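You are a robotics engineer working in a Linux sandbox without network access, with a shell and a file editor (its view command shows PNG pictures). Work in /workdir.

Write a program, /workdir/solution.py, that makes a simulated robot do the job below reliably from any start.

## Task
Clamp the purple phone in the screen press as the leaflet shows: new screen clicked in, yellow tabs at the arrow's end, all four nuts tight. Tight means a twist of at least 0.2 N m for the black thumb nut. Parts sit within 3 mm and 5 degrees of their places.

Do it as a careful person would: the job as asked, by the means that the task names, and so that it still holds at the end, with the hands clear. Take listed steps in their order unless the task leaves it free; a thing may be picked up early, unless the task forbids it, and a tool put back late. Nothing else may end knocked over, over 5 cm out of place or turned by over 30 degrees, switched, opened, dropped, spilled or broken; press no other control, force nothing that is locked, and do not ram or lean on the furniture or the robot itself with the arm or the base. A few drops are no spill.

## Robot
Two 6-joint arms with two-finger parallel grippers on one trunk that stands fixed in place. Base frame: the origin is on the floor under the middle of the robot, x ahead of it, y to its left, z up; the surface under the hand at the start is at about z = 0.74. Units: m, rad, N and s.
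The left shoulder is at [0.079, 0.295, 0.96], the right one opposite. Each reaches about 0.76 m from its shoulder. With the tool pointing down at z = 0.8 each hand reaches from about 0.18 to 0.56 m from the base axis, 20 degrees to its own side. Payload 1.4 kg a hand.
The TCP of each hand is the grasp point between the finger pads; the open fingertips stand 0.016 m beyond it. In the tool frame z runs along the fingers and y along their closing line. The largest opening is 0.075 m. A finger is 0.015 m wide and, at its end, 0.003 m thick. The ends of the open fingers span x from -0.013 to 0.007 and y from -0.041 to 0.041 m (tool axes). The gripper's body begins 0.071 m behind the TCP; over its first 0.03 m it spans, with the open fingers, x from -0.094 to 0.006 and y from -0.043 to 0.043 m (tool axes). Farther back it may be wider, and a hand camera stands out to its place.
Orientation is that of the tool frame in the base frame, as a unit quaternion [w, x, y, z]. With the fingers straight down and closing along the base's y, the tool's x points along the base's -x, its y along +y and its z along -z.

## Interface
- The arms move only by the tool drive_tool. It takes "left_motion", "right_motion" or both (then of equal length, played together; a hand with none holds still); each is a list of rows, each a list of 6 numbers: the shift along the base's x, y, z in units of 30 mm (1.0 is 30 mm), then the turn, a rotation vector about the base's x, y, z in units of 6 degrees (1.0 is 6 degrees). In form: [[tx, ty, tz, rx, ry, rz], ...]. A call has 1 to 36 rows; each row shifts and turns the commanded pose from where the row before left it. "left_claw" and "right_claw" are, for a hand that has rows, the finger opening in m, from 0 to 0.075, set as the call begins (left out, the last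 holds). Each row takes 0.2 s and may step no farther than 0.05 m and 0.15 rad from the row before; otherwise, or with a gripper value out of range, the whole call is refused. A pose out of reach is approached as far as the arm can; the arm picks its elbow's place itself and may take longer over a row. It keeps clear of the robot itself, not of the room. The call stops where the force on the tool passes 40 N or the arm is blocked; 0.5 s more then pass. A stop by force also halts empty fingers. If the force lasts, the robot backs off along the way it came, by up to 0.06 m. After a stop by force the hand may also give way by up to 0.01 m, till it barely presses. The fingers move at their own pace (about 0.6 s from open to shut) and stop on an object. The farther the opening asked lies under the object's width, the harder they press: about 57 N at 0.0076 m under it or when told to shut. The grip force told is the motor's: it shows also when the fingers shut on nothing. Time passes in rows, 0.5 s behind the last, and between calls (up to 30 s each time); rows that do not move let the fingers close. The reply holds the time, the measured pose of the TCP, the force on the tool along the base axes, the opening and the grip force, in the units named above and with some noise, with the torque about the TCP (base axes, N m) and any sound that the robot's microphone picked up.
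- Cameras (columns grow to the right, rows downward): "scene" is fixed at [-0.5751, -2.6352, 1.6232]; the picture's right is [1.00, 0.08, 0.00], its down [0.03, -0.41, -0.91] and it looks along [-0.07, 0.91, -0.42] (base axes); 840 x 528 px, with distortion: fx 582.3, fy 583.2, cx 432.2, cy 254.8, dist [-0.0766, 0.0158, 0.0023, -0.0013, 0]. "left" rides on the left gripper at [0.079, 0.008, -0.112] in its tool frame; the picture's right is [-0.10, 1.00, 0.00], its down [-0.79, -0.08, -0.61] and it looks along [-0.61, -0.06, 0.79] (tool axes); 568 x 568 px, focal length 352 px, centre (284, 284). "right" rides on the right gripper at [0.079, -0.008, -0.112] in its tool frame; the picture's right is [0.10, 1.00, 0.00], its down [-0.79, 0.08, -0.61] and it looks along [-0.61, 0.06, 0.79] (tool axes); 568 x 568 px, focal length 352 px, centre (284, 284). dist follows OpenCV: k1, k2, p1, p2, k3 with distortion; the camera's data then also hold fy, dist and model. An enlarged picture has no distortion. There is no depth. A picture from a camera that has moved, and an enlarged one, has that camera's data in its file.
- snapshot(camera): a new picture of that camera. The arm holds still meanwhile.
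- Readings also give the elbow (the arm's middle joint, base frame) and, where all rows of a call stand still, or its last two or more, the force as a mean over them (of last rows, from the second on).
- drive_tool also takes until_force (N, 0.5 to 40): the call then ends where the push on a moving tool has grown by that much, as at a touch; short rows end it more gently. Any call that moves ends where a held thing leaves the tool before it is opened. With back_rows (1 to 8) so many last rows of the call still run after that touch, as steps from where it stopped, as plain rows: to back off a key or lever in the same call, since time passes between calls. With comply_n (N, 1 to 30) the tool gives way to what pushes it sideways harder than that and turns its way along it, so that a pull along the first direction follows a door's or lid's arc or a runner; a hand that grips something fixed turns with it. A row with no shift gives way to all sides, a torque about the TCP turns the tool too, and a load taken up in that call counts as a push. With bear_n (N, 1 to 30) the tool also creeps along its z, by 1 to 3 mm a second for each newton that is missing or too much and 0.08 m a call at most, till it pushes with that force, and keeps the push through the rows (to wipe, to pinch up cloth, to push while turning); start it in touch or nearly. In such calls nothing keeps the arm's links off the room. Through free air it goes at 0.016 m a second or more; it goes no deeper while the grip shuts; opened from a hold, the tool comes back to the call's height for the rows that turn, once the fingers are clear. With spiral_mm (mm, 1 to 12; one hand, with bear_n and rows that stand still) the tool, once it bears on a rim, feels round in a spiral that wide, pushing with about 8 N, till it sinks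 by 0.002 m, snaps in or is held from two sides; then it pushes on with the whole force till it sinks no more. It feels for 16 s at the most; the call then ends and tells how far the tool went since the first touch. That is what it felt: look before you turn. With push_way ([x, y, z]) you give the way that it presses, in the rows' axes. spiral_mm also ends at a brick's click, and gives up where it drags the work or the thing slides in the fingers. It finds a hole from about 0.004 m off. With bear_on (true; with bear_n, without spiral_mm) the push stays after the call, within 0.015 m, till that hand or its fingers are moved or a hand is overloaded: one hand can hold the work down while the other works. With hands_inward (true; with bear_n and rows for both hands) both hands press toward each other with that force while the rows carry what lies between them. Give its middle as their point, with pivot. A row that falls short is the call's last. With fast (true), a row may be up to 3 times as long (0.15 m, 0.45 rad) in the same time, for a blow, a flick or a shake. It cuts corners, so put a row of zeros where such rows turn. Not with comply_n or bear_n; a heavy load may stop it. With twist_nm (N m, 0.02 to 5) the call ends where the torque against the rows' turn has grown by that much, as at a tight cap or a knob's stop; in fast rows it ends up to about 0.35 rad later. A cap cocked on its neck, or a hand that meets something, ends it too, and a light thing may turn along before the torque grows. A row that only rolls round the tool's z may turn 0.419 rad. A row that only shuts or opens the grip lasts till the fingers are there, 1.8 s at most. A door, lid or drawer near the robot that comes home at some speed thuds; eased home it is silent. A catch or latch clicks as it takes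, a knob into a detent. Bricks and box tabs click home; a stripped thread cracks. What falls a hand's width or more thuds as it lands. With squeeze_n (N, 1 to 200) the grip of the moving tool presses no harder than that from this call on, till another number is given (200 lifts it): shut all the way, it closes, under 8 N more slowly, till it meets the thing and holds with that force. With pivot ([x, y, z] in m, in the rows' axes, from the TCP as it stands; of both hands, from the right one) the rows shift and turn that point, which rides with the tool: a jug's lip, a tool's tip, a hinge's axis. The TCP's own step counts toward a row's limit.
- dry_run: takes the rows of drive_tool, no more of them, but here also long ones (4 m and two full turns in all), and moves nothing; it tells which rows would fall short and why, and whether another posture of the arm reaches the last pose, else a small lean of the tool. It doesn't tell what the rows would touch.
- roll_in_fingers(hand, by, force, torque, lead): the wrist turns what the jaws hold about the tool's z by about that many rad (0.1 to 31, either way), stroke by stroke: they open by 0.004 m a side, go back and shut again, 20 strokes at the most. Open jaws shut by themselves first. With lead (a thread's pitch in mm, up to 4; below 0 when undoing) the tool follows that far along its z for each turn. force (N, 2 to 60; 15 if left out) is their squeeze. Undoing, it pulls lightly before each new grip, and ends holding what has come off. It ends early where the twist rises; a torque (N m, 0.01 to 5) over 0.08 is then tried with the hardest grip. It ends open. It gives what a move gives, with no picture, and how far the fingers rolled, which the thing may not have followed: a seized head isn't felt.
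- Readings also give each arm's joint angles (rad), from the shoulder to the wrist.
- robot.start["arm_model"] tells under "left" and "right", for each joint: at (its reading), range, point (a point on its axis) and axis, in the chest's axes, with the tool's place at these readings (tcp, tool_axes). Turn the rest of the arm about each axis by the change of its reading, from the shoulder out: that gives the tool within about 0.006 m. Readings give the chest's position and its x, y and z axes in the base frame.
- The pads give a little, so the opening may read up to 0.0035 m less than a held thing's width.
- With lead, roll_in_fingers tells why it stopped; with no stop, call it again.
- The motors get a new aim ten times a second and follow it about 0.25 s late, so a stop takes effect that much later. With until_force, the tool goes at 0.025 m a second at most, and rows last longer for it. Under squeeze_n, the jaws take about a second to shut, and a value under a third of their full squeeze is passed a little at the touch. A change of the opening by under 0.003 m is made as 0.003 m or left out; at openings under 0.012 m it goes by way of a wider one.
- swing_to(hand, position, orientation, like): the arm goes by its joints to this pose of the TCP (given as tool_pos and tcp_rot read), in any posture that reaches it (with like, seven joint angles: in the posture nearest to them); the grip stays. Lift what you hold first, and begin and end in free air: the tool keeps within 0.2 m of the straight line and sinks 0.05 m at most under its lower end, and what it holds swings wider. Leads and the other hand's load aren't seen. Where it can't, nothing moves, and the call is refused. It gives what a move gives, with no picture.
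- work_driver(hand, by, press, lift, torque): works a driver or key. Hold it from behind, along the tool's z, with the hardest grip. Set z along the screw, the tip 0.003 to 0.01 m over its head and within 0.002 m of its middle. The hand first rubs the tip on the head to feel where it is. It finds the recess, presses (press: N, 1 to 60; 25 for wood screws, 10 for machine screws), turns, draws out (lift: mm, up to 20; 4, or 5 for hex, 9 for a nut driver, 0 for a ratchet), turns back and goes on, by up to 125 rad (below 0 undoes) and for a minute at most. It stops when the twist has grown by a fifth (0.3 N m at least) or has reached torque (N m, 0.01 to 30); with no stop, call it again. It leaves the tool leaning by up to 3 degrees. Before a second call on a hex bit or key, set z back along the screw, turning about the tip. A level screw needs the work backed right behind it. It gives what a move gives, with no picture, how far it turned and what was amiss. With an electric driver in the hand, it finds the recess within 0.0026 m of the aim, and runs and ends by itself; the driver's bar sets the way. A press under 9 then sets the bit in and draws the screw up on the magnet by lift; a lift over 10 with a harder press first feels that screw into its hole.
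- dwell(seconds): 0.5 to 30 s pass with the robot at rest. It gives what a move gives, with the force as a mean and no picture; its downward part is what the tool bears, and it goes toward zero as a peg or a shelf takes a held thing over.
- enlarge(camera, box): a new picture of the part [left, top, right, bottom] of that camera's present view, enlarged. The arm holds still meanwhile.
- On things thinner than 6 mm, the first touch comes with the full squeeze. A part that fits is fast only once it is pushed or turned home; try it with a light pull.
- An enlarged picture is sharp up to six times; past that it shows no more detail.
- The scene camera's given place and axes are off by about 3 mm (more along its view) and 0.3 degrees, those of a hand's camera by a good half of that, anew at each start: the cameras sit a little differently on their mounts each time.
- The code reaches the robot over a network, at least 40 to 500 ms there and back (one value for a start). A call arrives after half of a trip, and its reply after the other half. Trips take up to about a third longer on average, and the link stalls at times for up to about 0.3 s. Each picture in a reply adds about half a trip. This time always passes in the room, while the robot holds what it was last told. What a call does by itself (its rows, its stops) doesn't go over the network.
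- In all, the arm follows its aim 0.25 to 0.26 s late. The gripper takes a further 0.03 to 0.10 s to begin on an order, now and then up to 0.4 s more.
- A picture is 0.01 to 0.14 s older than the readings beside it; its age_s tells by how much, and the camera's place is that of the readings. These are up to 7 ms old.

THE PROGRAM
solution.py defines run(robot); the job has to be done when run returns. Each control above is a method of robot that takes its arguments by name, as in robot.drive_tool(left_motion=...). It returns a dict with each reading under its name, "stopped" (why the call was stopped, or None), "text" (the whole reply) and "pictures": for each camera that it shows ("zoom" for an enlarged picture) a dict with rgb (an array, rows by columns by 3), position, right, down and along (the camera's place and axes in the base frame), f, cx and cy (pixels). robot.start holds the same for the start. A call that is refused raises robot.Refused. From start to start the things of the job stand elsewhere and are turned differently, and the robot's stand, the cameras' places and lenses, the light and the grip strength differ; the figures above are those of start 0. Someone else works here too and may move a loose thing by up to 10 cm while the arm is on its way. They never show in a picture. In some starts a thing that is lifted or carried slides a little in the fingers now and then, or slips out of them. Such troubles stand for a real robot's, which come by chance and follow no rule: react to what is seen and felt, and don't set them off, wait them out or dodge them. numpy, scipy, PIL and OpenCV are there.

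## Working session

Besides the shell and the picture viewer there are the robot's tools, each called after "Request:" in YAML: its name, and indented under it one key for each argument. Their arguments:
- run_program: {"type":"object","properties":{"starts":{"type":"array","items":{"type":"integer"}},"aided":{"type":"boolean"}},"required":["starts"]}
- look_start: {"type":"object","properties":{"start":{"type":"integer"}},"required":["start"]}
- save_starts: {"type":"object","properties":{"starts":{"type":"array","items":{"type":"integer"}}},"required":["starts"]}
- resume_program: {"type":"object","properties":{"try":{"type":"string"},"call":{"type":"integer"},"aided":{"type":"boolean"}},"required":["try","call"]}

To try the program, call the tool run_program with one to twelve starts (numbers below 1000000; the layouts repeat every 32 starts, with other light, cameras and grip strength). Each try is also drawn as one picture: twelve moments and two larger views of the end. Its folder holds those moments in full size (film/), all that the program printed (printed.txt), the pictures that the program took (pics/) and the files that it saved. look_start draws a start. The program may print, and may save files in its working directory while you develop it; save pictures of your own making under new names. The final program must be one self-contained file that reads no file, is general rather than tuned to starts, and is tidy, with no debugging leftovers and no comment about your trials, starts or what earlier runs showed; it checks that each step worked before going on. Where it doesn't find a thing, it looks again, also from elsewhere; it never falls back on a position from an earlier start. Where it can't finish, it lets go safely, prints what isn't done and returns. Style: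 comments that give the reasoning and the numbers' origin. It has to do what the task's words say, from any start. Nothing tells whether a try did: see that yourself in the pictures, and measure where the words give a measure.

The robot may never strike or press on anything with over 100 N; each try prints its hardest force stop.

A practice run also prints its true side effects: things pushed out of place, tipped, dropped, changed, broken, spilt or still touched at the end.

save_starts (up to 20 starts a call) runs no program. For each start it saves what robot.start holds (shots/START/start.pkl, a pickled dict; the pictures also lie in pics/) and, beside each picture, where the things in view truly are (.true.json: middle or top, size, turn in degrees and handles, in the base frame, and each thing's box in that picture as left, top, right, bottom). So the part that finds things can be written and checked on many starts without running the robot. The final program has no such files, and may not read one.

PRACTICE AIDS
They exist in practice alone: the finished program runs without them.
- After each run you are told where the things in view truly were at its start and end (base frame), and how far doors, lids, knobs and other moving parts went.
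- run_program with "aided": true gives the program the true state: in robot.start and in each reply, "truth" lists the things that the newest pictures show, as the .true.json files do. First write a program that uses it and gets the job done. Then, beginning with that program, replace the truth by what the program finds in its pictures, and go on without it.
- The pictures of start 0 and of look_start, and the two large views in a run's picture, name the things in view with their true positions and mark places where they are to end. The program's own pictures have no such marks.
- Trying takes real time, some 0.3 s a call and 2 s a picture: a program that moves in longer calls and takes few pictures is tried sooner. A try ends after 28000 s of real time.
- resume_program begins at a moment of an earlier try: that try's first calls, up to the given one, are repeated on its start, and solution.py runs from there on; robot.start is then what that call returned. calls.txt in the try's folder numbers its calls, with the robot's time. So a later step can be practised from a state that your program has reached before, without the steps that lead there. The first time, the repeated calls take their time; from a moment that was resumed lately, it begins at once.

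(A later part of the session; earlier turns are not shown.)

```bash
cd /workdir; cat dev/src/80_job*
```

```text
# ---------------------------------------------------------------- the job

SCREEN_SEAT = 5.5   # over the phone's underside once it has clicked in; it lies 1 mm higher before
PAD_SEAT = BED_TOP + SCREEN_SEAT + 3
PLATE_SEAT, BAR_SEAT = PAD_SEAT + 8, PAD_SEAT + 18
THREAD_START = 64.0   # a nut slides down its stud this far, and then sinks by the M6 pitch with each turn
PITCH = 1 * MM


def both_ways(x, z, yaw=0.0):
    return [flat(x * MM, 0, z * MM, yaw + turn) for turn in (0, np.pi)]


# For each kind: its seats in the base's frame, each with the poses that fill it.
SEATS = {"stop": [[flat(-s * (PIN_X + STOP_HOLE_X) * MM, 0, PLATE_TOP * MM, (s < 0) * np.pi)] for s in (1, -1)],
         "phone": [[shift(z=BED_TOP * MM)]],
         "screen": [[shift(z=(BED_TOP + SCREEN_SEAT) * MM)]],
         "pad": [both_ways(0, PAD_SEAT)],
         "plate": [both_ways(0, PLATE_SEAT)],
         "bar": [both_ways(s * STUD_X, BAR_SEAT, np.pi / 2) for s in (1, -1)],
         "nut": [[flat(i * STUD_X * MM, j * STUD_Y * MM, THREAD_START * MM, turn * DEG) for turn in range(0, 360, 15)]
                 for i, j in QUADRANTS]}
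# The stops' bevels take up about 3 mm. A bar can hang on a ledge of the studs, 6 mm over its seat. The screen
# has 1.2 mm of play and is let fall with the fingertips 1.8 mm over the phone's lips.
ENTRIES = {"stop": Entry([0.015], 0.9 * MM, 3 * MM, 0.004, 0.006, OVER_PINS),
           "phone": Entry([0.023], 1.2 * MM, 3 * MM, 0.007, 0.010, WIGGLES),
           "screen": Entry([0.017, 0.0043], 0.7 * MM, 1.2 * MM, 0.0, 0.0, []),
           "pad": Entry([0.015], 1.2 * MM, 2.5 * MM, 0.005, 0.007, WIGGLES),
           "plate": Entry([0.008], 0.9 * MM, 2 * MM, 0.003, 0.0045, WIGGLES),
           "bar": Entry([0.024], 0.9 * MM, 3 * MM, 0.003, 0.012, OVER_PINS),
           "nut": Entry([0.009], 0.8 * MM, 2.5 * MM, 0.003, 0.0038, OVER_PINS)}
SEATED = np.r_[np.array([1.2, 1.2, 0.3]) * MM, np.array([0.2, 0.2, 1.0]) * DEG]
JAMMED = np.r_[np.array([1.2, 1.2, 2.0]) * MM, np.array([1.2, 1.2, 1.0]) * DEG]
ON_STUD = np.r_[np.array([0.25, 0.25, 1.0]) * MM, np.array([1.0, 1.0, 0.01]) * DEG]
RUN_DOWN = 2140 * DEG   # the nuts bear after 6.1 turns; this leaves them 0.15 mm over the bars
IN_STEP = 30 * DEG      # 0.08 mm at a time; 0.25 mm between two nuts tips the stack and levers the screen out
# The twist (N m) for each round over the nuts: twice that asked for, since each nut eases its neighbours.
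# A weak grip slips before that, so the last rounds ask for less.
TWISTS = [0.4] * 12 + [0.3] * 6


def towed(pose, point, step):
    """Where the base ends if one point of it is drawn by step. Its friction acts 62 mm from its middle, on average."""
    for _ in range(10):
        across = np.cross(UP, pose[:3, :3] @ point)
        spin = across @ step / 10 / (0.062 ** 2 + across @ across)
        pose = moved(pose, np.r_[(step / 10 - spin * across)[:2], 0, 0, 0, spin])
    return pose


class Job(Workshop):
    """The leaflet's steps."""

    def __init__(self, robot):
        super().__init__(robot)
        self.turns = {}   # how far each nut has been turned onto its stud

    @property
    def base(self):
        return self.world.of_kind("base")[0]

    def loose(self, kind):
        bodies = [body for body in self.world.of_kind(kind) if not body.on]
        return sorted(bodies, key=lambda body: norm((body.pose - self.base.pose)[:2, 3]))

    def planner(self, body):
        return Planner(self.arms.values(), body.kind, self.obstacles(body), self.failed)

    def spots(self, body, attitude=np.eye(4)):
        return self.free.spots(body.kind, [other for other in self.world.bodies if other is not body], attitude)

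    def back_off(self):
        """Free the working hand, unless it carries something, and lift it."""
        for hand, arm in self.arms.items():
            if hand not in self.parked and not arm.held:
                self.let_go(arm, min(OPEN, max(arm.width, arm.hold_width) + 0.01))

    def persist(self, step, tries, what):
        """Repeat a step till it reports success; what gets lost on the way is looked for."""
        cause = ""
        for _ in range(tries):
            try:
                if step():
                    return
            except Trouble as trouble:
                cause = f" ({trouble})"
                self.back_off()
                if isinstance(trouble, Lost):
                    self.find_again(trouble.body)
        raise Trouble(what + cause)

    # -- carrying parts

    def carry(self, way, body, target, entry, anchor=None):
        """Take a thing and leave it at target(). If it can't be brought there, it goes back where it was."""
        arm, arrived = self.use(way.arm.hand), False
        if not self.take(arm, body, way.grasp):
            return False
        try:
            arrived = self.put(arm, target, entry, anchor)
        except Lost as lost:
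            # A thing that slips out right over its place may have fallen into it.
            arrived = lost.body is body and misfit(body, target())[0] < 0.004
            if not arrived:
                raise
        finally:
            if arm.held and not arrived:
                self.failed.append(target() @ way.grasp.pose)
                self.put_back(arm)
        if arrived:
            self.let_go(arm, way.grasp.after, 0.04)
        return arrived

    def put_back(self, arm):
        arm.lift_off()
        self.put(arm, lambda: self.taken_at, ONTO_MAT)
        self.let_go(arm, min(OPEN, arm.width + PUT_SPARE))

    def set_down(self, way, body):
        """Carry a thing to a place on the mat."""
        if self.carry(way, body, lambda: way.target, ONTO_MAT):
            body.pose = levelled(body.pose, 0) if tilt_of(way.target) < 30 * DEG else way.target
            self.world.enter(body, SEATED * [3, 3, 1, 1, 1, 3])

    def sits(self, arm, body, seat):
        """Whether the thing just let go shows on its seat; if so, it rides on the base from now on.
        The screen's tab may be hidden; its proof is the click."""
        left, body.pose = body.pose, self.base.pose @ seat
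        for other in self.world.riders(self.base):
            self.world.blur(other, CREEP * 2)
        self.world.enter(body, {"nut": ON_STUD, "screen": SEATED}.get(body.kind, JAMMED), self.base)
        found = body in self.glance(arm, self.base) or body.kind == "screen"
        if found and max(misfit(body, self.base.pose @ seat)) < (0.007 if body.kind == "screen" else 0.0035):
            if body.kind != "nut":
                seen = inv(self.base.pose) @ body.pose
                body.pose = self.base.pose @ flat(*seen[:2, 3], seat[2, 3], yaw_of(seen))
                self.world.enter(body, SEATED, self.base)
            return True
        body.pose, body.pieces = left, SHAPES[body.kind]
        self.world.enter(body, LET_GO)
        return False

    def stand_up(self, body):
        """One carry that leaves a tipped nut or stop upright, or else on its side and facing so that the next
        one can. Let go with up to 20 degrees of lean it rights itself: it would tip over only past 35."""
        if body.kind == "nut":
            body.pose = body.pose @ rot_z(np.arctan2(-body.pose[2, 1], -body.pose[2, 0]))
        side = -DEG * np.sign(body.pose[2, 0])
        upright = sorted(((cost + lean / 8, pose) for lean in (0, 10, 20)
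                          for cost, pose in self.spots(body, rot_y(lean * side))[:400]), key=lambda spot: spot[0])
        planner = self.planner(body)
        way = planner.direct(body.pose, upright, 0.015)
        if not way.arm:
            way = planner.relayed(body.pose, self.spots(body, rot_y(90 * side)), upright[:300], 0.015)
        if not way.arm:
            raise Trouble(f"a {body.kind} cannot be stood up")
        self.set_down(way, body)

    def touch(self, arm, body, on_body, opening):
        """Bring the fingertips to 2 mm over a pose given in the body's frame."""
        self.travel(arm, arm.within_reach(raised(body.pose @ on_body, 0.04)), max(opening, 0.03))
        if not self.sight(arm, body.on or body, 0.001):
            raise Lost(body.on or body)
        arm.grip(opening, 10, rows=1)
        arm.settle(raised(body.pose @ on_body, 0.002))

    def swivel(self, body):
        """A far part that lies square to the arm can't be gripped, since the hand can't lean sideways over it.
        The shut fingers hook behind one end and draw it round by 22 degrees. It turns about the other of its
        rails (35 mm from its middle), which brings its corner to 4 mm from the next part."""
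        planner, best = self.planner(body), Way()
        _, half, top = body.pieces[0].points.max(0)
        far = np.sign(body.pose[0, 1])
        for end in (1, -1):
            turn = shift(-end * 0.035) @ rot_z(-end * far * 22 * DEG) @ shift(end * 0.035)
            taking = min(planner.taking(arm, grasp, body.pose @ turn) for arm in self.arms.values()
                         for grasp in side_grasps(body.kind) if grasp.cost < 9)
            edge = np.array([end * 0.05, far * half, 0.0])
            pull = shift(*(apply(turn, edge) - edge - [0, far * 0.006, 0]))
            for arm, yaw, pitch in product(self.arms.values(), range(-30, 31, 10), np.arange(0, 46, 5) * DEG):
                behind = 0.005 + top * np.tan(pitch + 4 * DEG) + TIP_HALF_WIDTH * MM / np.cos(pitch)
                tips = (shift(*(edge + [0, far * behind, TIP_HALF_WIDTH * MM * np.sin(pitch)]))
                        @ pointing((90 * far + yaw) * DEG, pitch) @ shift(z=-FINGERTIP * MM))
                cost = (taking + pitch + abs(yaw) / 60 + planner.strain(arm, body.pose @ tips, 0.0, 0.02)
                        + planner.strain(arm, body.pose @ pull @ tips, 0.0, 0.02))
                if cost < best.cost:
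                    best = Way(cost, arm, Grasp(tips, 0.0, 0), target=(turn, pull))
        if not best.arm:
            raise Trouble(f"the {body.kind} is out of reach")
        arm, (turn, pull) = self.use(best.arm.hand), best.target
        self.touch(arm, body, best.grasp.pose, 0.0)
        arm.drive(arm.shaken(arm.line(body.pose @ pull @ best.grasp.pose, 0.002), 0.5))
        body.pose = body.pose @ turn
        self.world.blur(body, CREEP * 10)
        arm.glide(moved(arm.truly(arm.aim), np.r_[body.pose[:3, 1] * far * 0.008, 0, 0, 0]), 0.004)
        arm.lift_off()
        self.travel(arm, self.viewpoint(arm, body.pose[:3, 3], 0.2), OPEN)
        if not self.sight(arm, body, 0.004):
            raise Lost(body)

    def bring(self, body, poses):
        """One carry towards a seat: onto it (true if it then sits), or to the mat for another grip or arm."""
        if tipped(body.kind, body.pose):
            self.stand_up(body)
            return False
        for pose in poses:
            # It may have fallen into its place.
            if max(misfit(body, self.base.pose @ pose)) < 0.004:
                arm = self.nearer(body.pose[:3, 3])
                self.travel(arm, self.viewpoint(arm, body.pose[:3, 3], 0.2), OPEN)
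                if self.sits(arm, body, pose):
                    return True
                break
        entry, under, offset, drop = ENTRIES[body.kind], self.base, np.eye(4), 0.0
        if body.kind == "screen":
            under, offset, drop = self.world.of_kind("phone")[0], shift(z=-BED_TOP * MM), entry.heights[-1] + 0.004
        planner, targets = self.planner(body), [(0.0, raised(under.pose @ offset @ pose, drop)) for pose in poses]
        lift = entry.heights[0] - drop
        way = planner.direct(body.pose, targets, lift)
        relay = planner.relayed(body.pose, self.spots(body), targets, lift, way.cost - 2) if way.cost > 4 else Way()
        if relay.arm:
            self.set_down(relay, body)
        elif way.arm:
            return (self.carry(way, body, lambda: under.pose @ offset @ poses[way.index], entry, self.base)
                    and self.sits(way.arm, body, poses[way.index]))
        elif body.kind in ("phone", "screen", "pad", "plate") and planner.endings(body.pose, targets, lift):
            self.swivel(body)
        else:
            raise Trouble(f"the {body.kind} or its place is out of reach")
        return False

    def seat_cost(self, pose):
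        """What the farthest stop or bar would cost to put in, were the base at this pose."""
        obstacles, costs = self.obstacles(self.base) + solids(self.base.pieces, pose), []
        for kind in ("stop", "bar"):
            targets = max(([(0.0, pose @ seat) for seat in poses] for poses in SEATS[kind]), key=lambda t: t[0][1][0, 3])
            endings = Planner(self.arms.values(), kind, obstacles).endings(pose, targets, ENTRIES[kind].heights[0], 1)
            costs.append(endings[0][0] if endings else 20)
        return max(costs)

    def tow_plan(self, home):
        """The stud, and the way to draw it, that best bring the far seats within reach and leave the base
        within 44 mm and 25 degrees of home. None where there is little to gain."""
        base, obstacles = self.base, self.obstacles(self.base)
        least, best = self.seat_cost(base.pose) - 1, None
        studs = sorted(([i * STUD_X * MM, j * STUD_Y * MM, (BED_TOP + 3) * MM] for i, j in QUADRANTS),
                       key=lambda stud: apply(base.pose, stud)[0])[:2]
        for length, stud, heading in product((20, 35, 50, 60) if least > 6 else (), studs, range(90, 271, 15)):
            step = apply(rot_z(heading * DEG), [length * MM, 0, 0])
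            pose = towed(base.pose, stud, step)
            change = between(home, pose)
            if (norm(change[:2]) < 0.044 and abs(change[5]) < 25 * DEG
                    and gap(solids(base.pieces, pose), obstacles, 0.003) >= 0.003):
                cost = self.seat_cost(pose) + abs(change[5]) / (30 * DEG)
                if cost < least:
                    least, best = cost, (stud, step)
        return best

    def draw_base(self, home):
        """Where the far seats are all but out of reach, take the base by a stud and draw it nearer.
        True if there is nothing (more) to gain."""
        plan = self.tow_plan(home)
        if not plan:
            return True
        (stud, step), base, planner, best = plan, self.base, self.planner(self.base), Way()
        for arm, yaw, pitch in product(self.arms.values(), range(0, 360, 15), np.arange(0, 31, 10) * DEG):
            tips = shift(*stud) @ pointing(yaw * DEG, pitch) @ shift(2 * MM, 0, -FINGERTIP * MM)
            cost = (pitch + abs(wrap(yaw * DEG + yaw_of(base.pose))) + planner.strain(arm, base.pose @ tips, 0.02, 0.04)
                    + planner.strain(arm, shift(*step) @ base.pose @ tips, 0.02, 0.04))
            if cost < best.cost:
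                best = Way(cost, arm, Grasp(tips, 0.0056, 0))
        if not best.arm:
            return True
        arm = self.use(best.arm.hand)
        self.touch(arm, base, best.grasp.pose, best.grasp.before)
        arm.grip(0.0, 57, rows=1)
        if abs(arm.width - best.grasp.width) > 0.003:
            raise Trouble("the fingers missed the stud")
        # The arm's spring takes up about 28 mm before the base slides, at 17 N, so the readings lead the way.
        start, aim = apply(base.pose, stud), arm.truly(arm.aim)
        in_hand = apply(inv(arm.tool), start)
        for _ in range(30):
            error = (start + step - apply(arm.tool, in_hand)) * [1, 1, 0]
            if norm(error) < 0.003:
                break
            aim = shift(*error * min(1, 0.004 / norm(error))) @ aim
            arm.require(arm.glide(aim, 0.002))
        arm.drive([arm.reading])
        base.pose = towed(base.pose, stud, apply(arm.tool, in_hand) - start)
        self.let_go(arm, best.grasp.before, 0.06)
        if not self.sight(arm, base, 0.005):
            raise Lost(base)
        return False

    def place_base(self):
        home = self.base.pose
        self.persist(lambda: self.draw_base(home), 4, "the base would not come within reach")

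    def install(self, kind):
        """Fill the seats of a kind, the far ones first: later a part in front would be in the hand's way."""
        for poses in sorted(SEATS[kind], key=lambda poses: -(self.base.pose @ poses[0])[0, 3]):
            self.persist(lambda: self.bring(self.loose(kind)[0], poses), 10, f"the {kind} would not go onto its place")

    def press_on(self, body):
        """Press on the middle of a part in the press, harder each time, till the screen snaps in.
        A screen that lies on one of the phone's lips is drawn to and fro, across and along, till it drops in."""
        planner, top = self.planner(body), body.pieces[0].points[:, 2].max()
        options = [(abs(pitch) / 15 + planner.strain(arm, body.pose @ tips, 0.0, 0.02), arm, tips)
                   for arm, yaw, pitch in product(self.arms.values(), range(0, 360, 15), range(-20, 51, 10))
                   for tips in [shift(z=top) @ pointing(yaw * DEG, pitch * DEG) @ shift(z=-FINGERTIP * MM)]]
        cost, arm, tips = min(options, key=lambda item: item[0] - 0.5 * min(item[1].room_at(body.pose @ item[2]), 0.6))
        if not np.isfinite(cost):
            raise Trouble(f"the {body.kind} is out of reach")
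        self.touch(self.use(arm.hand), body, raised(tips, 0.003), 0.0)
        for rub, push in ((0, 20), (4, 25), (7, 30)):
            if rub and body.kind == "screen" and not self.robot.clicked:
                # The arm's spring takes up 10 mm of each stroke before the screen slides.
                for way in body.pose[:3, 1::-1].T:
                    arm.bear_down([shift(*way * 0.016 * np.sin(a)) @ arm.aim for a in np.arange(33) * np.pi / 16], rub)
            if not self.robot.clicked:
                arm.bear_down([arm.aim] * 12, push)
        arm.lift_off()
        return self.robot.clicked

    def click_in(self):
        self.persist(lambda: self.press_on(self.world.of_kind("screen")[0]), 3, "the screen would not click in")

    # -- turning the nuts

    def upright(self, nut):
        """The nut's place, with the base's axes."""
        return shift(*(nut.pose - self.base.pose)[:3, 3]) @ self.base.pose

    def stroke_for(self, nut):
        stroke = best_stroke(self.arms.values(), self.upright(nut), self.obstacles(nut))
        if stroke is None:
            raise Trouble("a nut is out of reach for turning")
        return stroke

    def hand_at(self, stroke, nut, yaw):
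        return self.upright(nut) @ rot_z(yaw) @ stroke.grasp.pose

    def reach_for(self, stroke, nut):
        """Bring the open jaws round a nut on its stud."""
        arm = self.use(stroke.arm.hand)
        self.travel(arm, arm.within_reach(raised(self.hand_at(stroke, nut, stroke.first), 0.035)), stroke.grasp.before)
        self.world.blur(self.base, CREEP * 5)
        if nut not in self.glance(arm, self.base):
            raise Lost(self.base)
        arm.settle(self.hand_at(stroke, nut, stroke.first))

    def arc(self, stroke, nut, first, last, pace, push=0.0):
        yaws = np.linspace(first, last, int(abs(last - first) / pace) + 2)[1:]
        return [stroke.arm.aim_for(raised(self.hand_at(stroke, nut, yaw), -push)) for yaw in yaws]

    def turn_nut(self, stroke, nut, squeeze, twist, pace):
        """One stroke, leaving the jaws shut. Gives the angle turned clockwise and whether the twist ended it."""
        arm, _, first, last = stroke
        self.world.blur(nut, [0, 0, 0.2 * MM, 0, 0, 0])
        self.glance(arm)
        if norm(between(arm.tool, self.hand_at(stroke, nut, first))[:3]) > 1.5 * MM:
            arm.settle(self.hand_at(stroke, nut, first))
        arm.grip(0.0, squeeze, rows=1)
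        if abs(arm.width - stroke.grasp.width) > 0.003:
            raise Trouble("the fingers missed a nut")
        if self.turns[nut] < 60 * DEG:
            # Till its thread has caught, a nut has to be kept down, or the hand's unsteadiness lifts it off.
            arm.bear_down([arm.aim] * 4, 3)
            start, sunk = arm.tool, (self.hand_at(stroke, nut, first) - arm.tool)[2, 3]
            arm.bear_down(self.arc(stroke, nut, first, last, pace, sunk), 3, twist_nm=twist)
        else:
            start = arm.tool
            arm.drive(self.arc(stroke, nut, first, last, pace, 1.5 * MM), twist_nm=twist)
        turned = (first - last) / 2 - wrap(yaw_of(arm.tool @ inv(start)) + (first - last) / 2)
        self.turns[nut] += turned
        nut.pose = raised(nut.pose, -PITCH * turned / (2 * np.pi))
        return turned, "torque grew" in (arm.reply["stopped"] or "")

    def swing_back(self, stroke, nut, turned):
        arm = stroke.arm
        arm.grip(stroke.grasp.before, rows=1)
        arm.drive(self.arc(stroke, nut, stroke.first - turned, stroke.first, 0.135))
        arm.settle(self.hand_at(stroke, nut, stroke.first), 1.2 * MM)

    def run_down(self, stroke, nut):
        """Turn a nut down to just over the bar. The count of its turns tells its height to 0.03 mm, the
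        camera only to 1 mm; that shows, though, whether the thread has caught."""
        self.reach_for(stroke, nut)
        for _ in range(60):
            last = max(stroke.first - RUN_DOWN + self.turns[nut], stroke.last)
            turned, _ = self.turn_nut(stroke._replace(last=last), nut, 20, 0.25, 0.135)
            sunk = THREAD_START * MM - (inv(self.base.pose) @ nut.pose)[2, 3]
            if sunk < PITCH * self.turns[nut] / (2 * np.pi) - 1.5 * MM:
                self.turns[nut] = max(0.0, 2 * np.pi * sunk / PITCH)
            if self.turns[nut] > RUN_DOWN - 8 * DEG:
                break
            self.swing_back(stroke, nut, turned)
        self.let_go(stroke.arm, stroke.grasp.before)
        return self.turns[nut] > RUN_DOWN - 8 * DEG

    def go_round(self, strokes, angle, twist):
        """Turn each nut by up to this angle, the one with the fewest turns first.
        True if all met the twist and gave little more than the hand's own spring, some 15 degrees."""
        firm = []
        for nut in sorted(strokes, key=lambda nut: angle * self.turns[nut]):
            middle = (strokes[nut].first + strokes[nut].last) / 2
            stroke = strokes[nut]._replace(first=middle + angle / 2, last=middle - angle / 2)
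            self.reach_for(stroke, nut)
            turned, stopped = self.turn_nut(stroke, nut, 57, twist, 0.06)
            self.let_go(stroke.arm, stroke.grasp.before)
            firm.append(stopped and turned < 20 * DEG)
        return all(firm)

    def draw_up(self, strokes):
        """Tighten all nuts in step. If the screen has popped out, slacken them and click it in again."""
        if not any(self.go_round(strokes, IN_STEP, twist) for twist in TWISTS):
            raise Trouble("a nut keeps turning")
        self.robot.dwell(seconds=2)
        if self.robot.clicked or self.press_on(self.world.of_kind("plate")[0]):
            return True
        while max(self.turns.values()) > RUN_DOWN - IN_STEP:
            self.go_round(strokes, -2 * IN_STEP, 1.0)
        self.press_on(self.world.of_kind("plate")[0])
        return False

    def tighten(self):
        nuts = self.world.of_kind("nut")
        strokes = {nut: self.stroke_for(nut) for nut in nuts}
        self.turns = dict.fromkeys(nuts, 0.0)
        for nut in nuts:
            self.persist(lambda: self.run_down(strokes[nut], nut), 3, "a nut would not run down")
        self.persist(lambda: self.draw_up(strokes), 3, "the nuts would not tighten with the screen clicked in")

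    def withdraw(self):
        """Leave both hands empty and clear of the table."""
        for arm in self.arms.values():
            if arm.held:
                self.put_back(arm)
        self.back_off()
        self.use(None)


def run(robot):
    job = Job(Ears(robot))
    steps = [("finding the parts", job.survey), ("bringing the base within reach", job.place_base)]
    steps += [(f"placing the {kind}", partial(job.install, kind)) for kind in ("stop", "phone", "screen")]
    steps += [("clicking the screen in", job.click_in)]
    steps += [(f"placing the {kind}", partial(job.install, kind)) for kind in ("pad", "plate", "bar", "nut")]
    steps += [("tightening the nuts", job.tighten)]
    try:
        while steps:
            steps[0][1]()
            steps.pop(0)
    except Trouble as trouble:
        print(f"Gave up: {trouble}. Not done: {', '.join(name for name, _ in steps)}.")
    try:
        job.withdraw()
    except Trouble as trouble:
        print(f"The hands may not be clear: {trouble}.")
```

```bash
cd /workdir; cat dev/src/70_hands*
```

```text
# ---------------------------------------------------------------- looking, taking and putting down

PARKED = {hand: shift(0.27, 0.43 * side, 0.98) @ pointing(0.4 * side, 0.1) for hand, side in SIDE.items()}
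# Points that the survey looks at: depth behind the table's near edge, y, and a turn of the hand in degrees.
# The right hand begins where it sees the base, which ties its errors to those of the left one.
SURVEY = {"left": [(0.15, 0.47, -10), (0.27, 0.44, 0), (0.24, 0.26, 0), (0.22, 0.10, 15), (0.11, 0.15, 0), (0.13, 0.32, 30)],
          "right": [(0.22, 0.10, -10), (0.28, -0.05, -15), (0.26, -0.21, 0), (0.12, -0.24, 0), (0.11, -0.02, -20),
                    (0.19, -0.10, 25)]}
COUNTS = {"base": 1, "stop": 2, "phone": 1, "screen": 1, "pad": 1, "plate": 1, "bar": 2, "nut": 4}
# How far a thing may lie from where it was gripped (tool axes), and from where it was let go.
HOLD_SIGMA = np.r_[np.array([2.5, 0.7, 1.5]) * MM, np.array([0.7, 3, 0.7]) * DEG]
SLIP_SIGMA = np.r_[np.array([8, 0.5, 6]) * MM, np.array([0.5, 12, 0.5]) * DEG]
LET_GO = np.r_[np.array([2.5, 2.5, 2.0]) * MM, np.array([2, 2, 3]) * DEG]
CREEP = np.r_[np.array([0.3, 0.3, 0.02]) * MM, np.array([0.01, 0.01, 0.15]) * DEG]
# How a thing is brought to a place: the heights over it at which it is lined up (just above pins, stops or
# studs), how closely if it can be and at worst, the height under which it is home, the height under which it
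# is at least guided, and the pushes that are tried: a force (N), and the radius of circles made meanwhile.
Entry = namedtuple("Entry", "heights within worst home guided pushes")
WIGGLES = [(3, 0), (4, 0)]
OVER_PINS = [(3, 0), (3, 0), (4, 4 * MM), (4, 0), (5, 6 * MM), (6, 0)]
ONTO_MAT = Entry([0.012], 3 * MM, 0.02, 0.006, 0.009, WIGGLES)


def misfit(body, pose):
    """How far the body's corners are, at most, beside and above their places at this pose."""
    if body.kind == "nut":
        points = np.array([[0, 0, 0], [0, 0, 0.006]])
    else:
        points = np.vstack([piece.points for piece in body.pieces])
    error = apply(body.pose, points) - apply(pose, points)
    return np.hypot(error[:, 0], error[:, 1]).max(), error[:, 2].max()


class Workshop:
    """Both arms and the map: finds things, and carries them from one pose to another."""

    def __init__(self, robot):
        self.robot, self.world, self.free = robot, World(), FreeSpace()
        self.arms = {hand: Arm(robot, hand, self.world) for hand in SIDE}
        self.parked = set()
        self.taken_at = None   # where the thing now carried lay before
        self.failed = []       # tool poses at which a carry went wrong
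        self.edge = np.mean([near_edge(arm.view_of(robot.start["pictures"][hand])) for hand, arm in self.arms.items()])

    # -- moving about

    def obstacles(self, without=None):
        """All solids on the map. The leaflet leans back from at least 25 mm behind the farthest thing before it."""
        bodies = [body for body in self.world.bodies if body is not without]
        out = [solid for body in bodies for solid in solids(body.pieces, body.pose)]
        for base in self.world.of_kind("base"):
            before = [solid[3][0] for body in self.world.bodies for solid in solids(body.pieces, body.pose)
                      if abs(body.pose[1, 3] - base.pose[1, 3]) < 0.3]
            out += solids(SHAPES["leaflet"], shift(max(before) + 0.025, base.pose[1, 3], TABLE))
        return out

    def use(self, hand):
        """Hand the table to one arm; the other waits aside."""
        for other, arm in self.arms.items():
            if other != hand and other not in self.parked:
                self.travel(arm, PARKED[other])
                self.parked.add(other)
        self.parked.discard(hand)
        return self.arms.get(hand)

    def lifted_clear(self, arm, pose, obstacles, opening):
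        """How far a pose has to be raised for the hand and its load to pass 18 mm clear of everything."""
        for height in np.arange(0, 0.2, 0.008):
            moving = solids(hand_shape(opening), raised(pose, height))
            if arm.held:
                moving += solids(arm.held.pieces, raised(pose, height) @ arm.in_hand)
            if (min(solid[2][2] for solid in moving) > TABLE + 0.035 and gap(moving, obstacles, 0.018) >= 0.018
                    and stand_gap(raised(pose, height)) > -0.004):
                break
        return height

    def travel(self, arm, pose, opening=None):
        """Up, across by the joints (which keeps them in range) and down. A load is carried low, so that
        it comes to no harm if it slips."""
        obstacles, start = self.obstacles(arm.held), arm.truly(arm.aim)
        width = round(max(arm.width, opening or 0), 3)
        first, last = arm.joints_for(start), arm.joints_for(pose)
        count = int(max(np.max(np.abs(last - first) / [0.06, 0.06, 0.08, 0.11, 0.11, 0.11]), 2)) + 1
        path = [arm.truly(forward(arm.hand, first + (last - first) * k / count)) for k in range(count + 1)]
        floor = np.array([step[2, 3] + self.lifted_clear(arm, step, obstacles, width) for step in path])
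        # The arm lags and cuts corners, so each height also holds for the steps beside it.
        floor = np.max([floor, np.r_[floor[1:], floor[-1]], np.r_[floor[0], floor[:-1]]], axis=0)
        path = [arm.within_reach(raised(step, z - step[2, 3])) for step, z in zip(path, floor)]
        if path[0][2, 3] > start[2, 3] + 0.012:
            arm.require(arm.glide(path[0], 0.015))
        aims = [arm.aim_for(step) for step in path[1:]]
        arm.require(arm.drive(aims, opening))
        if norm(between(path[-1], pose)) > 0.002:
            arm.require(arm.glide(pose, 0.012))

    def viewpoint(self, arm, point, distance=0.24, turn=0.0):
        """A pose from which the point shows in the clear part of the picture, above the fingers."""
        heading = np.arctan2(*(point - swivel_axis(arm.hand))[1::-1]) + turn
        eye = arm.mount @ shift(0, -0.3 * distance, 0.95 * distance)
        tried = [shift(*point) @ pointing(heading, pitch * DEG) @ shift(*-eye[:3, 3])
                 for pitch in (0, 5, -5, 10, -10, 15, 20, 25, 30)]
        return next((pose for pose in tried if arm.room_at(pose) > 0.06), max(tried, key=arm.room_at))

    def nearer(self, point):
        return self.use(min(SIDE, key=lambda hand: norm(point - swivel_axis(hand))))

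    # -- the survey

    def calibrate_mount(self, arm):
        """The fingertips are where the tool frame says, so their picture tells where the camera sits."""
        steps = []
        for opening, radius in ((0.03, 0.035), (OPEN, 0.055)):
            arm.grip(opening, rows=4)
            view = arm.look(apply(arm.tool, [0, 0, 0.005]), radius)
            fingers = Body("fingers", view.tool, view.fingers)
            fit(view, [fingers], spread(np.full(3, 2 * MM), np.full(3, 0.1 * DEG), FIXED), reaches=(16, 10, 5, 3))
            if fingers.merit > 0:
                steps.append(between(np.eye(4), inv(fingers.pose) @ view.tool))
        if steps:
            arm.mount = moved(np.eye(4), np.mean(steps, axis=0)) @ arm.mount
        return len(steps) == 2

    def survey_pictures(self, jitter=0.0):
        """Pictures of the whole table, each with the arm's reply at the time."""
        shots = []
        for hand, postures in SURVEY.items():
            arm = self.use(hand)
            for depth, y, turn in postures:
                point = np.array([self.edge + depth + jitter / 20, y, TABLE])
                self.travel(arm, self.viewpoint(arm, point, 0.35, turn * DEG + jitter), OPEN)
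                view = arm.look()
                shots.append((arm, arm.reply, view))
                if not arm.calibrated and light_behind_fingers(view):
                    arm.calibrated = self.calibrate_mount(arm)
            if not arm.calibrated:
                arm.calibrated = self.calibrate_mount(arm)
        return shots

    def replay(self, shots):
        """Go through stored pictures as if the arms stood there again."""
        for arm, reply, view in shots:
            present, arm.reply = arm.reply, reply
            self.world.forget(arm, 0.0)
            view.tool, view.mount = arm.tool, arm.mount
            yield arm, view
            arm.reply = present
            self.world.forget(arm, 0.0)

    def map_things(self, shots):
        """Enter all things. Where there are too many of a kind, those seen most often are kept."""
        sightings = {}
        for groups in ((SINGLE, ("bar", "stop")), (("plate",), ("nut",))):
            for arm, view in self.replay(shots):
                self.free.add(view)
                for kinds in groups:
                    for body in register_nuts(self.world, view) if "nut" in kinds else register(self.world, arm, view, kinds):
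                        sightings[body] = sightings.get(body, 0) + body.support
        for kind, count in COUNTS.items():
            for rank, body in enumerate(sorted(self.world.of_kind(kind), key=lambda body: -sightings.get(body, 0))):
                if rank >= count or body not in sightings:
                    self.world.bodies.remove(body)

    def missing(self):
        return [kind for kind, count in COUNTS.items() if len(self.world.of_kind(kind)) < count]

    def survey(self):
        shots = self.survey_pictures()
        # A first pass takes out the degrees by which the arms are off; the map is made in a second.
        for arm, view in self.replay(shots):
            register(self.world, arm, view, SINGLE)
        self.world.bodies.clear()
        for arm in self.arms.values():
            self.world.enter(arm, ERROR_SIGMA)
        self.map_things(shots)
        self.search(shots)

    def search(self, shots):
        """Look for missing things in these pictures, and then all over the table, each time from other places."""
        for jitter in (None, 0.35, -0.35, 0.7):
            if jitter and self.missing():
                shots = self.survey_pictures(jitter)
            views = [(view, self.world.tool_covariance(arm)) for arm, view in self.replay(shots)]
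            for kind in self.missing():
                while kind in self.missing() and relocate(self.world, views, kind):
                    pass
        if self.missing():
            raise Trouble("cannot find: " + ", ".join(self.missing()))

    def pictures_round(self, point):
        arm, shots = self.nearer(point), []
        for turn, aside in ((0.5, (0.04, 0.03, 0)), (0, (0, 0, 0)), (-0.5, (-0.02, -0.03, 0))):
            self.travel(arm, self.viewpoint(arm, np.r_[point[:2], TABLE] + aside, 0.32, turn), OPEN)
            view = arm.look()
            shots.append((arm, arm.reply, view))
        return shots

    def find_again(self, body):
        """A thing was moved or has slipped out: look round its last place, and then all over the table."""
        shots = self.pictures_round(body.pose[:3, 3])
        if self.world.riders(body):
            return self.follow_base(body, shots)
        self.world.bodies.remove(body)
        self.search(shots)

    def follow_base(self, base, shots):
        """The base is found again, with all that is on it, by its stops: its red bed may be covered."""
        group = [base] + self.world.riders(base)
        poses = [body.pose for body in group]
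        stops = [body for body in group if body.kind == "stop"]
        for arm, view in self.replay(shots):
            tried = detect(view, "stop", self.world.tool_covariance(arm), work_area(view), astray=True)
            for seen, stop in product(tried, stops):
                old = poses[group.index(stop)]
                move = levelled(seen.pose, PLATE_TOP) @ inv(levelled(old, PLATE_TOP))
                if abs(yaw_of(move)) < 60 * DEG:
                    for body, pose in zip(group, poses):
                        body.pose = move @ pose
                    self.world.blur(base, LYING / 5)
                    if base in self.world.observe(arm, view, [base] + stops, (16, 10, 5, 2.5)):
                        return
        raise Trouble("cannot find the press")

    # -- single pictures

    def check_hold(self, arm, view):
        """Measure how the held thing lies in the fingers. Edges of things close by mislead the fit, so
        once there is a measure, it stands until another fits clearly better."""
        body, axes = arm.held, np.kron(np.eye(2), view.tool[:3, :3])
        tried, pads = [], solids(hand_shape(round(arm.width / 2, 3))[:1], view.tool)
        for sigma, reaches, bonus in ((FIXED, (2.5,), 0.1 if arm.hold_seen else -0.05),
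                                      (HOLD_SIGMA, (8, 4, 2.5), 0), (SLIP_SIGMA, (30, 16, 8, 4, 2.5), -0.05)):
            covariance = spread(sigma, FIXED)
            covariance[:6, :6] = axes @ covariance[:6, :6] @ axes.T
            body.pose = view.tool @ arm.in_hand
            fit(view, [body], covariance, self.world.bodies, np.array(reaches) * max(1, view.f / 600))
            between_pads = gap(pads, solids(body.pieces, body.pose), 0.002) < 0.001
            tried.append((body.merit + bonus - (not between_pads), body.support, body.pose))
            if tried[-1][0] > 0.42:
                break
        _, body.support, body.pose = max(tried, key=lambda item: item[0])
        if body.support > 0.55:
            arm.in_hand, arm.hold_seen = inv(view.tool) @ body.pose, True
        body.pose = view.tool @ arm.in_hand
        return body.support > 0.45

    def catch_up(self, arm, view, body):
        """Edges close by would hold a fit that is some millimetres off, so a wide search is tried against it."""
        start, tool = body.pose, view.tool
        merits = []
        for doubt, reaches in ((2 * MM, (6, 2.5)), (10 * MM, (28, 14, 7, 2.5))):
            covariance = spread([doubt, doubt, 0.1 * MM, 1e-3, 1e-3, 10 * doubt], FIXED)
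            covariance[6:, 6:] += self.world.tool_covariance(arm)
            fit(view, [body], covariance, self.world.bodies, reaches)
            merits.append(body.merit)
            seen, body.pose, view.tool = tool @ inv(view.tool) @ body.pose, start, tool
            if merits[0] > 0.35:
                return
        if merits[1] > max(merits[0] + 0.08, 0.1):
            self.world.move(body, flat(*seen[:2, 3], 0, between(start, seen)[5]) @ shift(*-start[:2, 3]))
            self.world.blur(body, CREEP * 10)

    def glance(self, arm, sought=None):
        """Take a picture and fit what lies round the hand; gives the bodies that were found."""
        view = arm.look()
        if arm.held:
            self.check_hold(arm, view)
        if sought and sought.kind != "nut":
            self.catch_up(arm, view, sought)
        bodies = [body for body in self.world.bodies if body is not arm.held and (body.on or body.kind != "nut")
                  and norm((body.pose - view.tool)[:2, 3]) < (0.03 if body.kind == "nut" else 0.25)]
        for body in bodies:
            if body.kind != "nut":
                self.world.blur(body, CREEP / 2 if body.on else CREEP)
        return self.world.observe(arm, view, bodies)

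    def sight_nut(self, arm, nut):
        """See in an enlarged picture how a nut lies."""
        centre = apply(nut.pose, [0, 0, 0.01])
        ground = max(TABLE + REST_TOP / 2 * MM, (nut.pose - grounded("nut", nut.pose))[2, 3])
        view = arm.look(centre, 0.04)
        scene = [body for body in self.world.bodies if body is not nut]
        best = adjust_nut(view, nut.pose, scene, 4 if tipped("nut", nut.pose) else 1)
        for place, patch in dark_spots(view, ground):
            if best.merit < 0.42 and norm((place - centre)[:2]) < 0.025:
                best = max(best, fit_nut(view, patch, scene, ground), key=lambda body: body.merit)
        nut.samples = best.samples
        if best.merit < 0:
            return False
        # The nut is round, so its frame is kept turned as it was.
        change = between(best.pose, nut.pose)[3:] @ best.pose[:3, 2]
        nut.pose, nut.support = best.pose @ rot_z(change), best.support
        return True

    def sight(self, arm, body, doubt):
        """Find a body where the map has it, give or take doubt (m)."""
        self.world.blur(body, np.r_[doubt, doubt, 0, 0, 0, doubt * 15])
        found = self.glance(arm, body)
        return self.sight_nut(arm, body) if body.kind == "nut" else body in found

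    # -- taking and putting down

    def take(self, arm, body, grasp):
        """Pick a body up. False, with nothing moved, if it doesn't lie as planned or the hand can't get there."""
        planned, opening = body.pose, grasp.before
        top = max(solid[3][2] for solid in solids(body.pieces, body.pose))
        above = top + 0.006 - apply(planned @ grasp.approach, [0, 0, FINGERTIP * MM])[2]
        self.travel(arm, arm.within_reach(raised(planned @ grasp.approach, above + 0.035)), opening)
        for doubt, height, within in ((0.004, above, 1.5 * MM), (0.001, 0.0, 0.9 * MM)):
            # From just above it, a strongly pitched hand sees a flat top too slantwise to measure it.
            if not self.sight(arm, body, doubt) and (height or body.samples >= 12):
                raise Lost(body)
            change = between(planned, body.pose)
            if norm(change[:3]) > 0.012 or norm(change[3:]) > 12 * DEG:
                return False
            goal = raised(body.pose @ grasp.approach, height)
            arm.settle(goal, within)
            if norm(between(goal, arm.tool)[:3]) > 0.007:
                self.failed.append(goal)
                arm.lift_off()
                return False
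        arm.grip(0.0, GRIPS[body.kind][0], rows=1)
        if abs(arm.width - grasp.width + 0.001) > 0.004:
            self.let_go(arm, opening)
            raise Lost(body)
        # The jaws have centred the thing and turned it square to themselves.
        lying = inv(arm.tool) @ body.pose
        arm.held, arm.hold_seen, arm.hold_width = body, False, arm.width
        arm.in_hand = shift(*(lying - inv(grasp.approach))[:3, 3] * [1, 0, 1]) @ inv(grasp.pose)
        self.taken_at = arm.tool @ arm.in_hand
        arm.glide(raised(arm.truly(arm.aim), 0.02), 0.005)
        self.glance(arm)
        return True

    def let_go(self, arm, opening, lift=0.03):
        body, arm.held = arm.held, None
        arm.grip(opening, rows=3)
        arm.lift_off(lift)
        if body:
            self.world.enter(body, LET_GO)

    def align(self, arm, goal, entry, anchor):
        """Bring the held thing to goal(), going by pictures of it and of what lies under it.
        At the end of the arm's reach, 2 degrees of lean gain 8 mm, and the parts' play allows that."""
        def wanted():
            return arm.within_reach(goal(), 2 * DEG, arm.in_hand)

        for _ in range(6):
            if arm.room_at(wanted() @ inv(arm.in_hand)) < -0.02 or not arm.settle(wanted() @ inv(arm.in_hand)):
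                return False
            self.glance(arm, anchor)
            off = misfit(arm.held, wanted())[0]
            if off < entry.within:
                break
        return off < entry.worst

    def hover(self, arm, pose, anchor):
        """Bring the held thing over a pose, and make sure that the body it is to go on is still there."""
        for height in (0.015, 0.035, 0.06):
            self.travel(arm, arm.within_reach(raised(pose @ inv(arm.in_hand), height)))
            if anchor in self.glance(arm, anchor) or anchor is None:
                return
        raise Lost(anchor)

    def line_up(self, arm, target, entry, anchor):
        """Go down through the heights over target(). A thing that is let fall into its place stays higher by
        as much as the fingertips reach under it."""
        def goal():
            under = -apply(inv(arm.in_hand), hand_shape(OPEN)[0].points)[:, 2].min()
            return raised(target(), height + (0.0 if entry.pushes else max(0.0, under)))

        body = arm.held
        body.pieces = SHAPES[body.kind]
        self.hover(arm, raised(target(), entry.heights[0]), anchor)
        for height in entry.heights:
            if not self.align(arm, goal, entry, anchor):
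                return False
            if body.kind == "screen":
                body.pieces = INLAID_SCREEN
        return True

    def push_home(self, arm, target, entry, anchor, doubt):
        """Lower the held thing by feel till it shows at its place, or is at least guided there. Joint friction
        can set it down 3 mm aside; it is then shaken across, aiming twice as far, since the soft arm trails."""
        body, aside = arm.held, np.zeros(3)
        for force, radius in entry.pushes:
            path = [aside * min(1, a) + radius * np.sin(a / 4) * np.array([np.cos(a), np.sin(a), 0])
                    for a in np.linspace(0, 4 * np.pi, 20 if radius else 9)]
            arm.bear_down(arm.shaken([shift(*step) @ arm.aim for step in path]), force)
            self.glance(arm, anchor)
            if misfit(body, target())[1] < entry.home + doubt:
                return True
            aside = np.clip(2 * (target() - body.pose)[:3, 3], -0.006, 0.006) * [1, 1, 0]
        if misfit(body, target())[1] < entry.guided + doubt:
            return True
        arm.lift_off()
        return False

    def put(self, arm, target, entry, anchor=None):
        """Bring the held thing to target(). Its height in the fingers is known to 2 mm or so only,
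        which later tries allow for."""
        return any(self.line_up(arm, target, entry, anchor)
                   and (not entry.pushes or self.push_home(arm, target, entry, anchor, doubt))
                   for doubt in (0.0, 1 * MM, 2 * MM))
```

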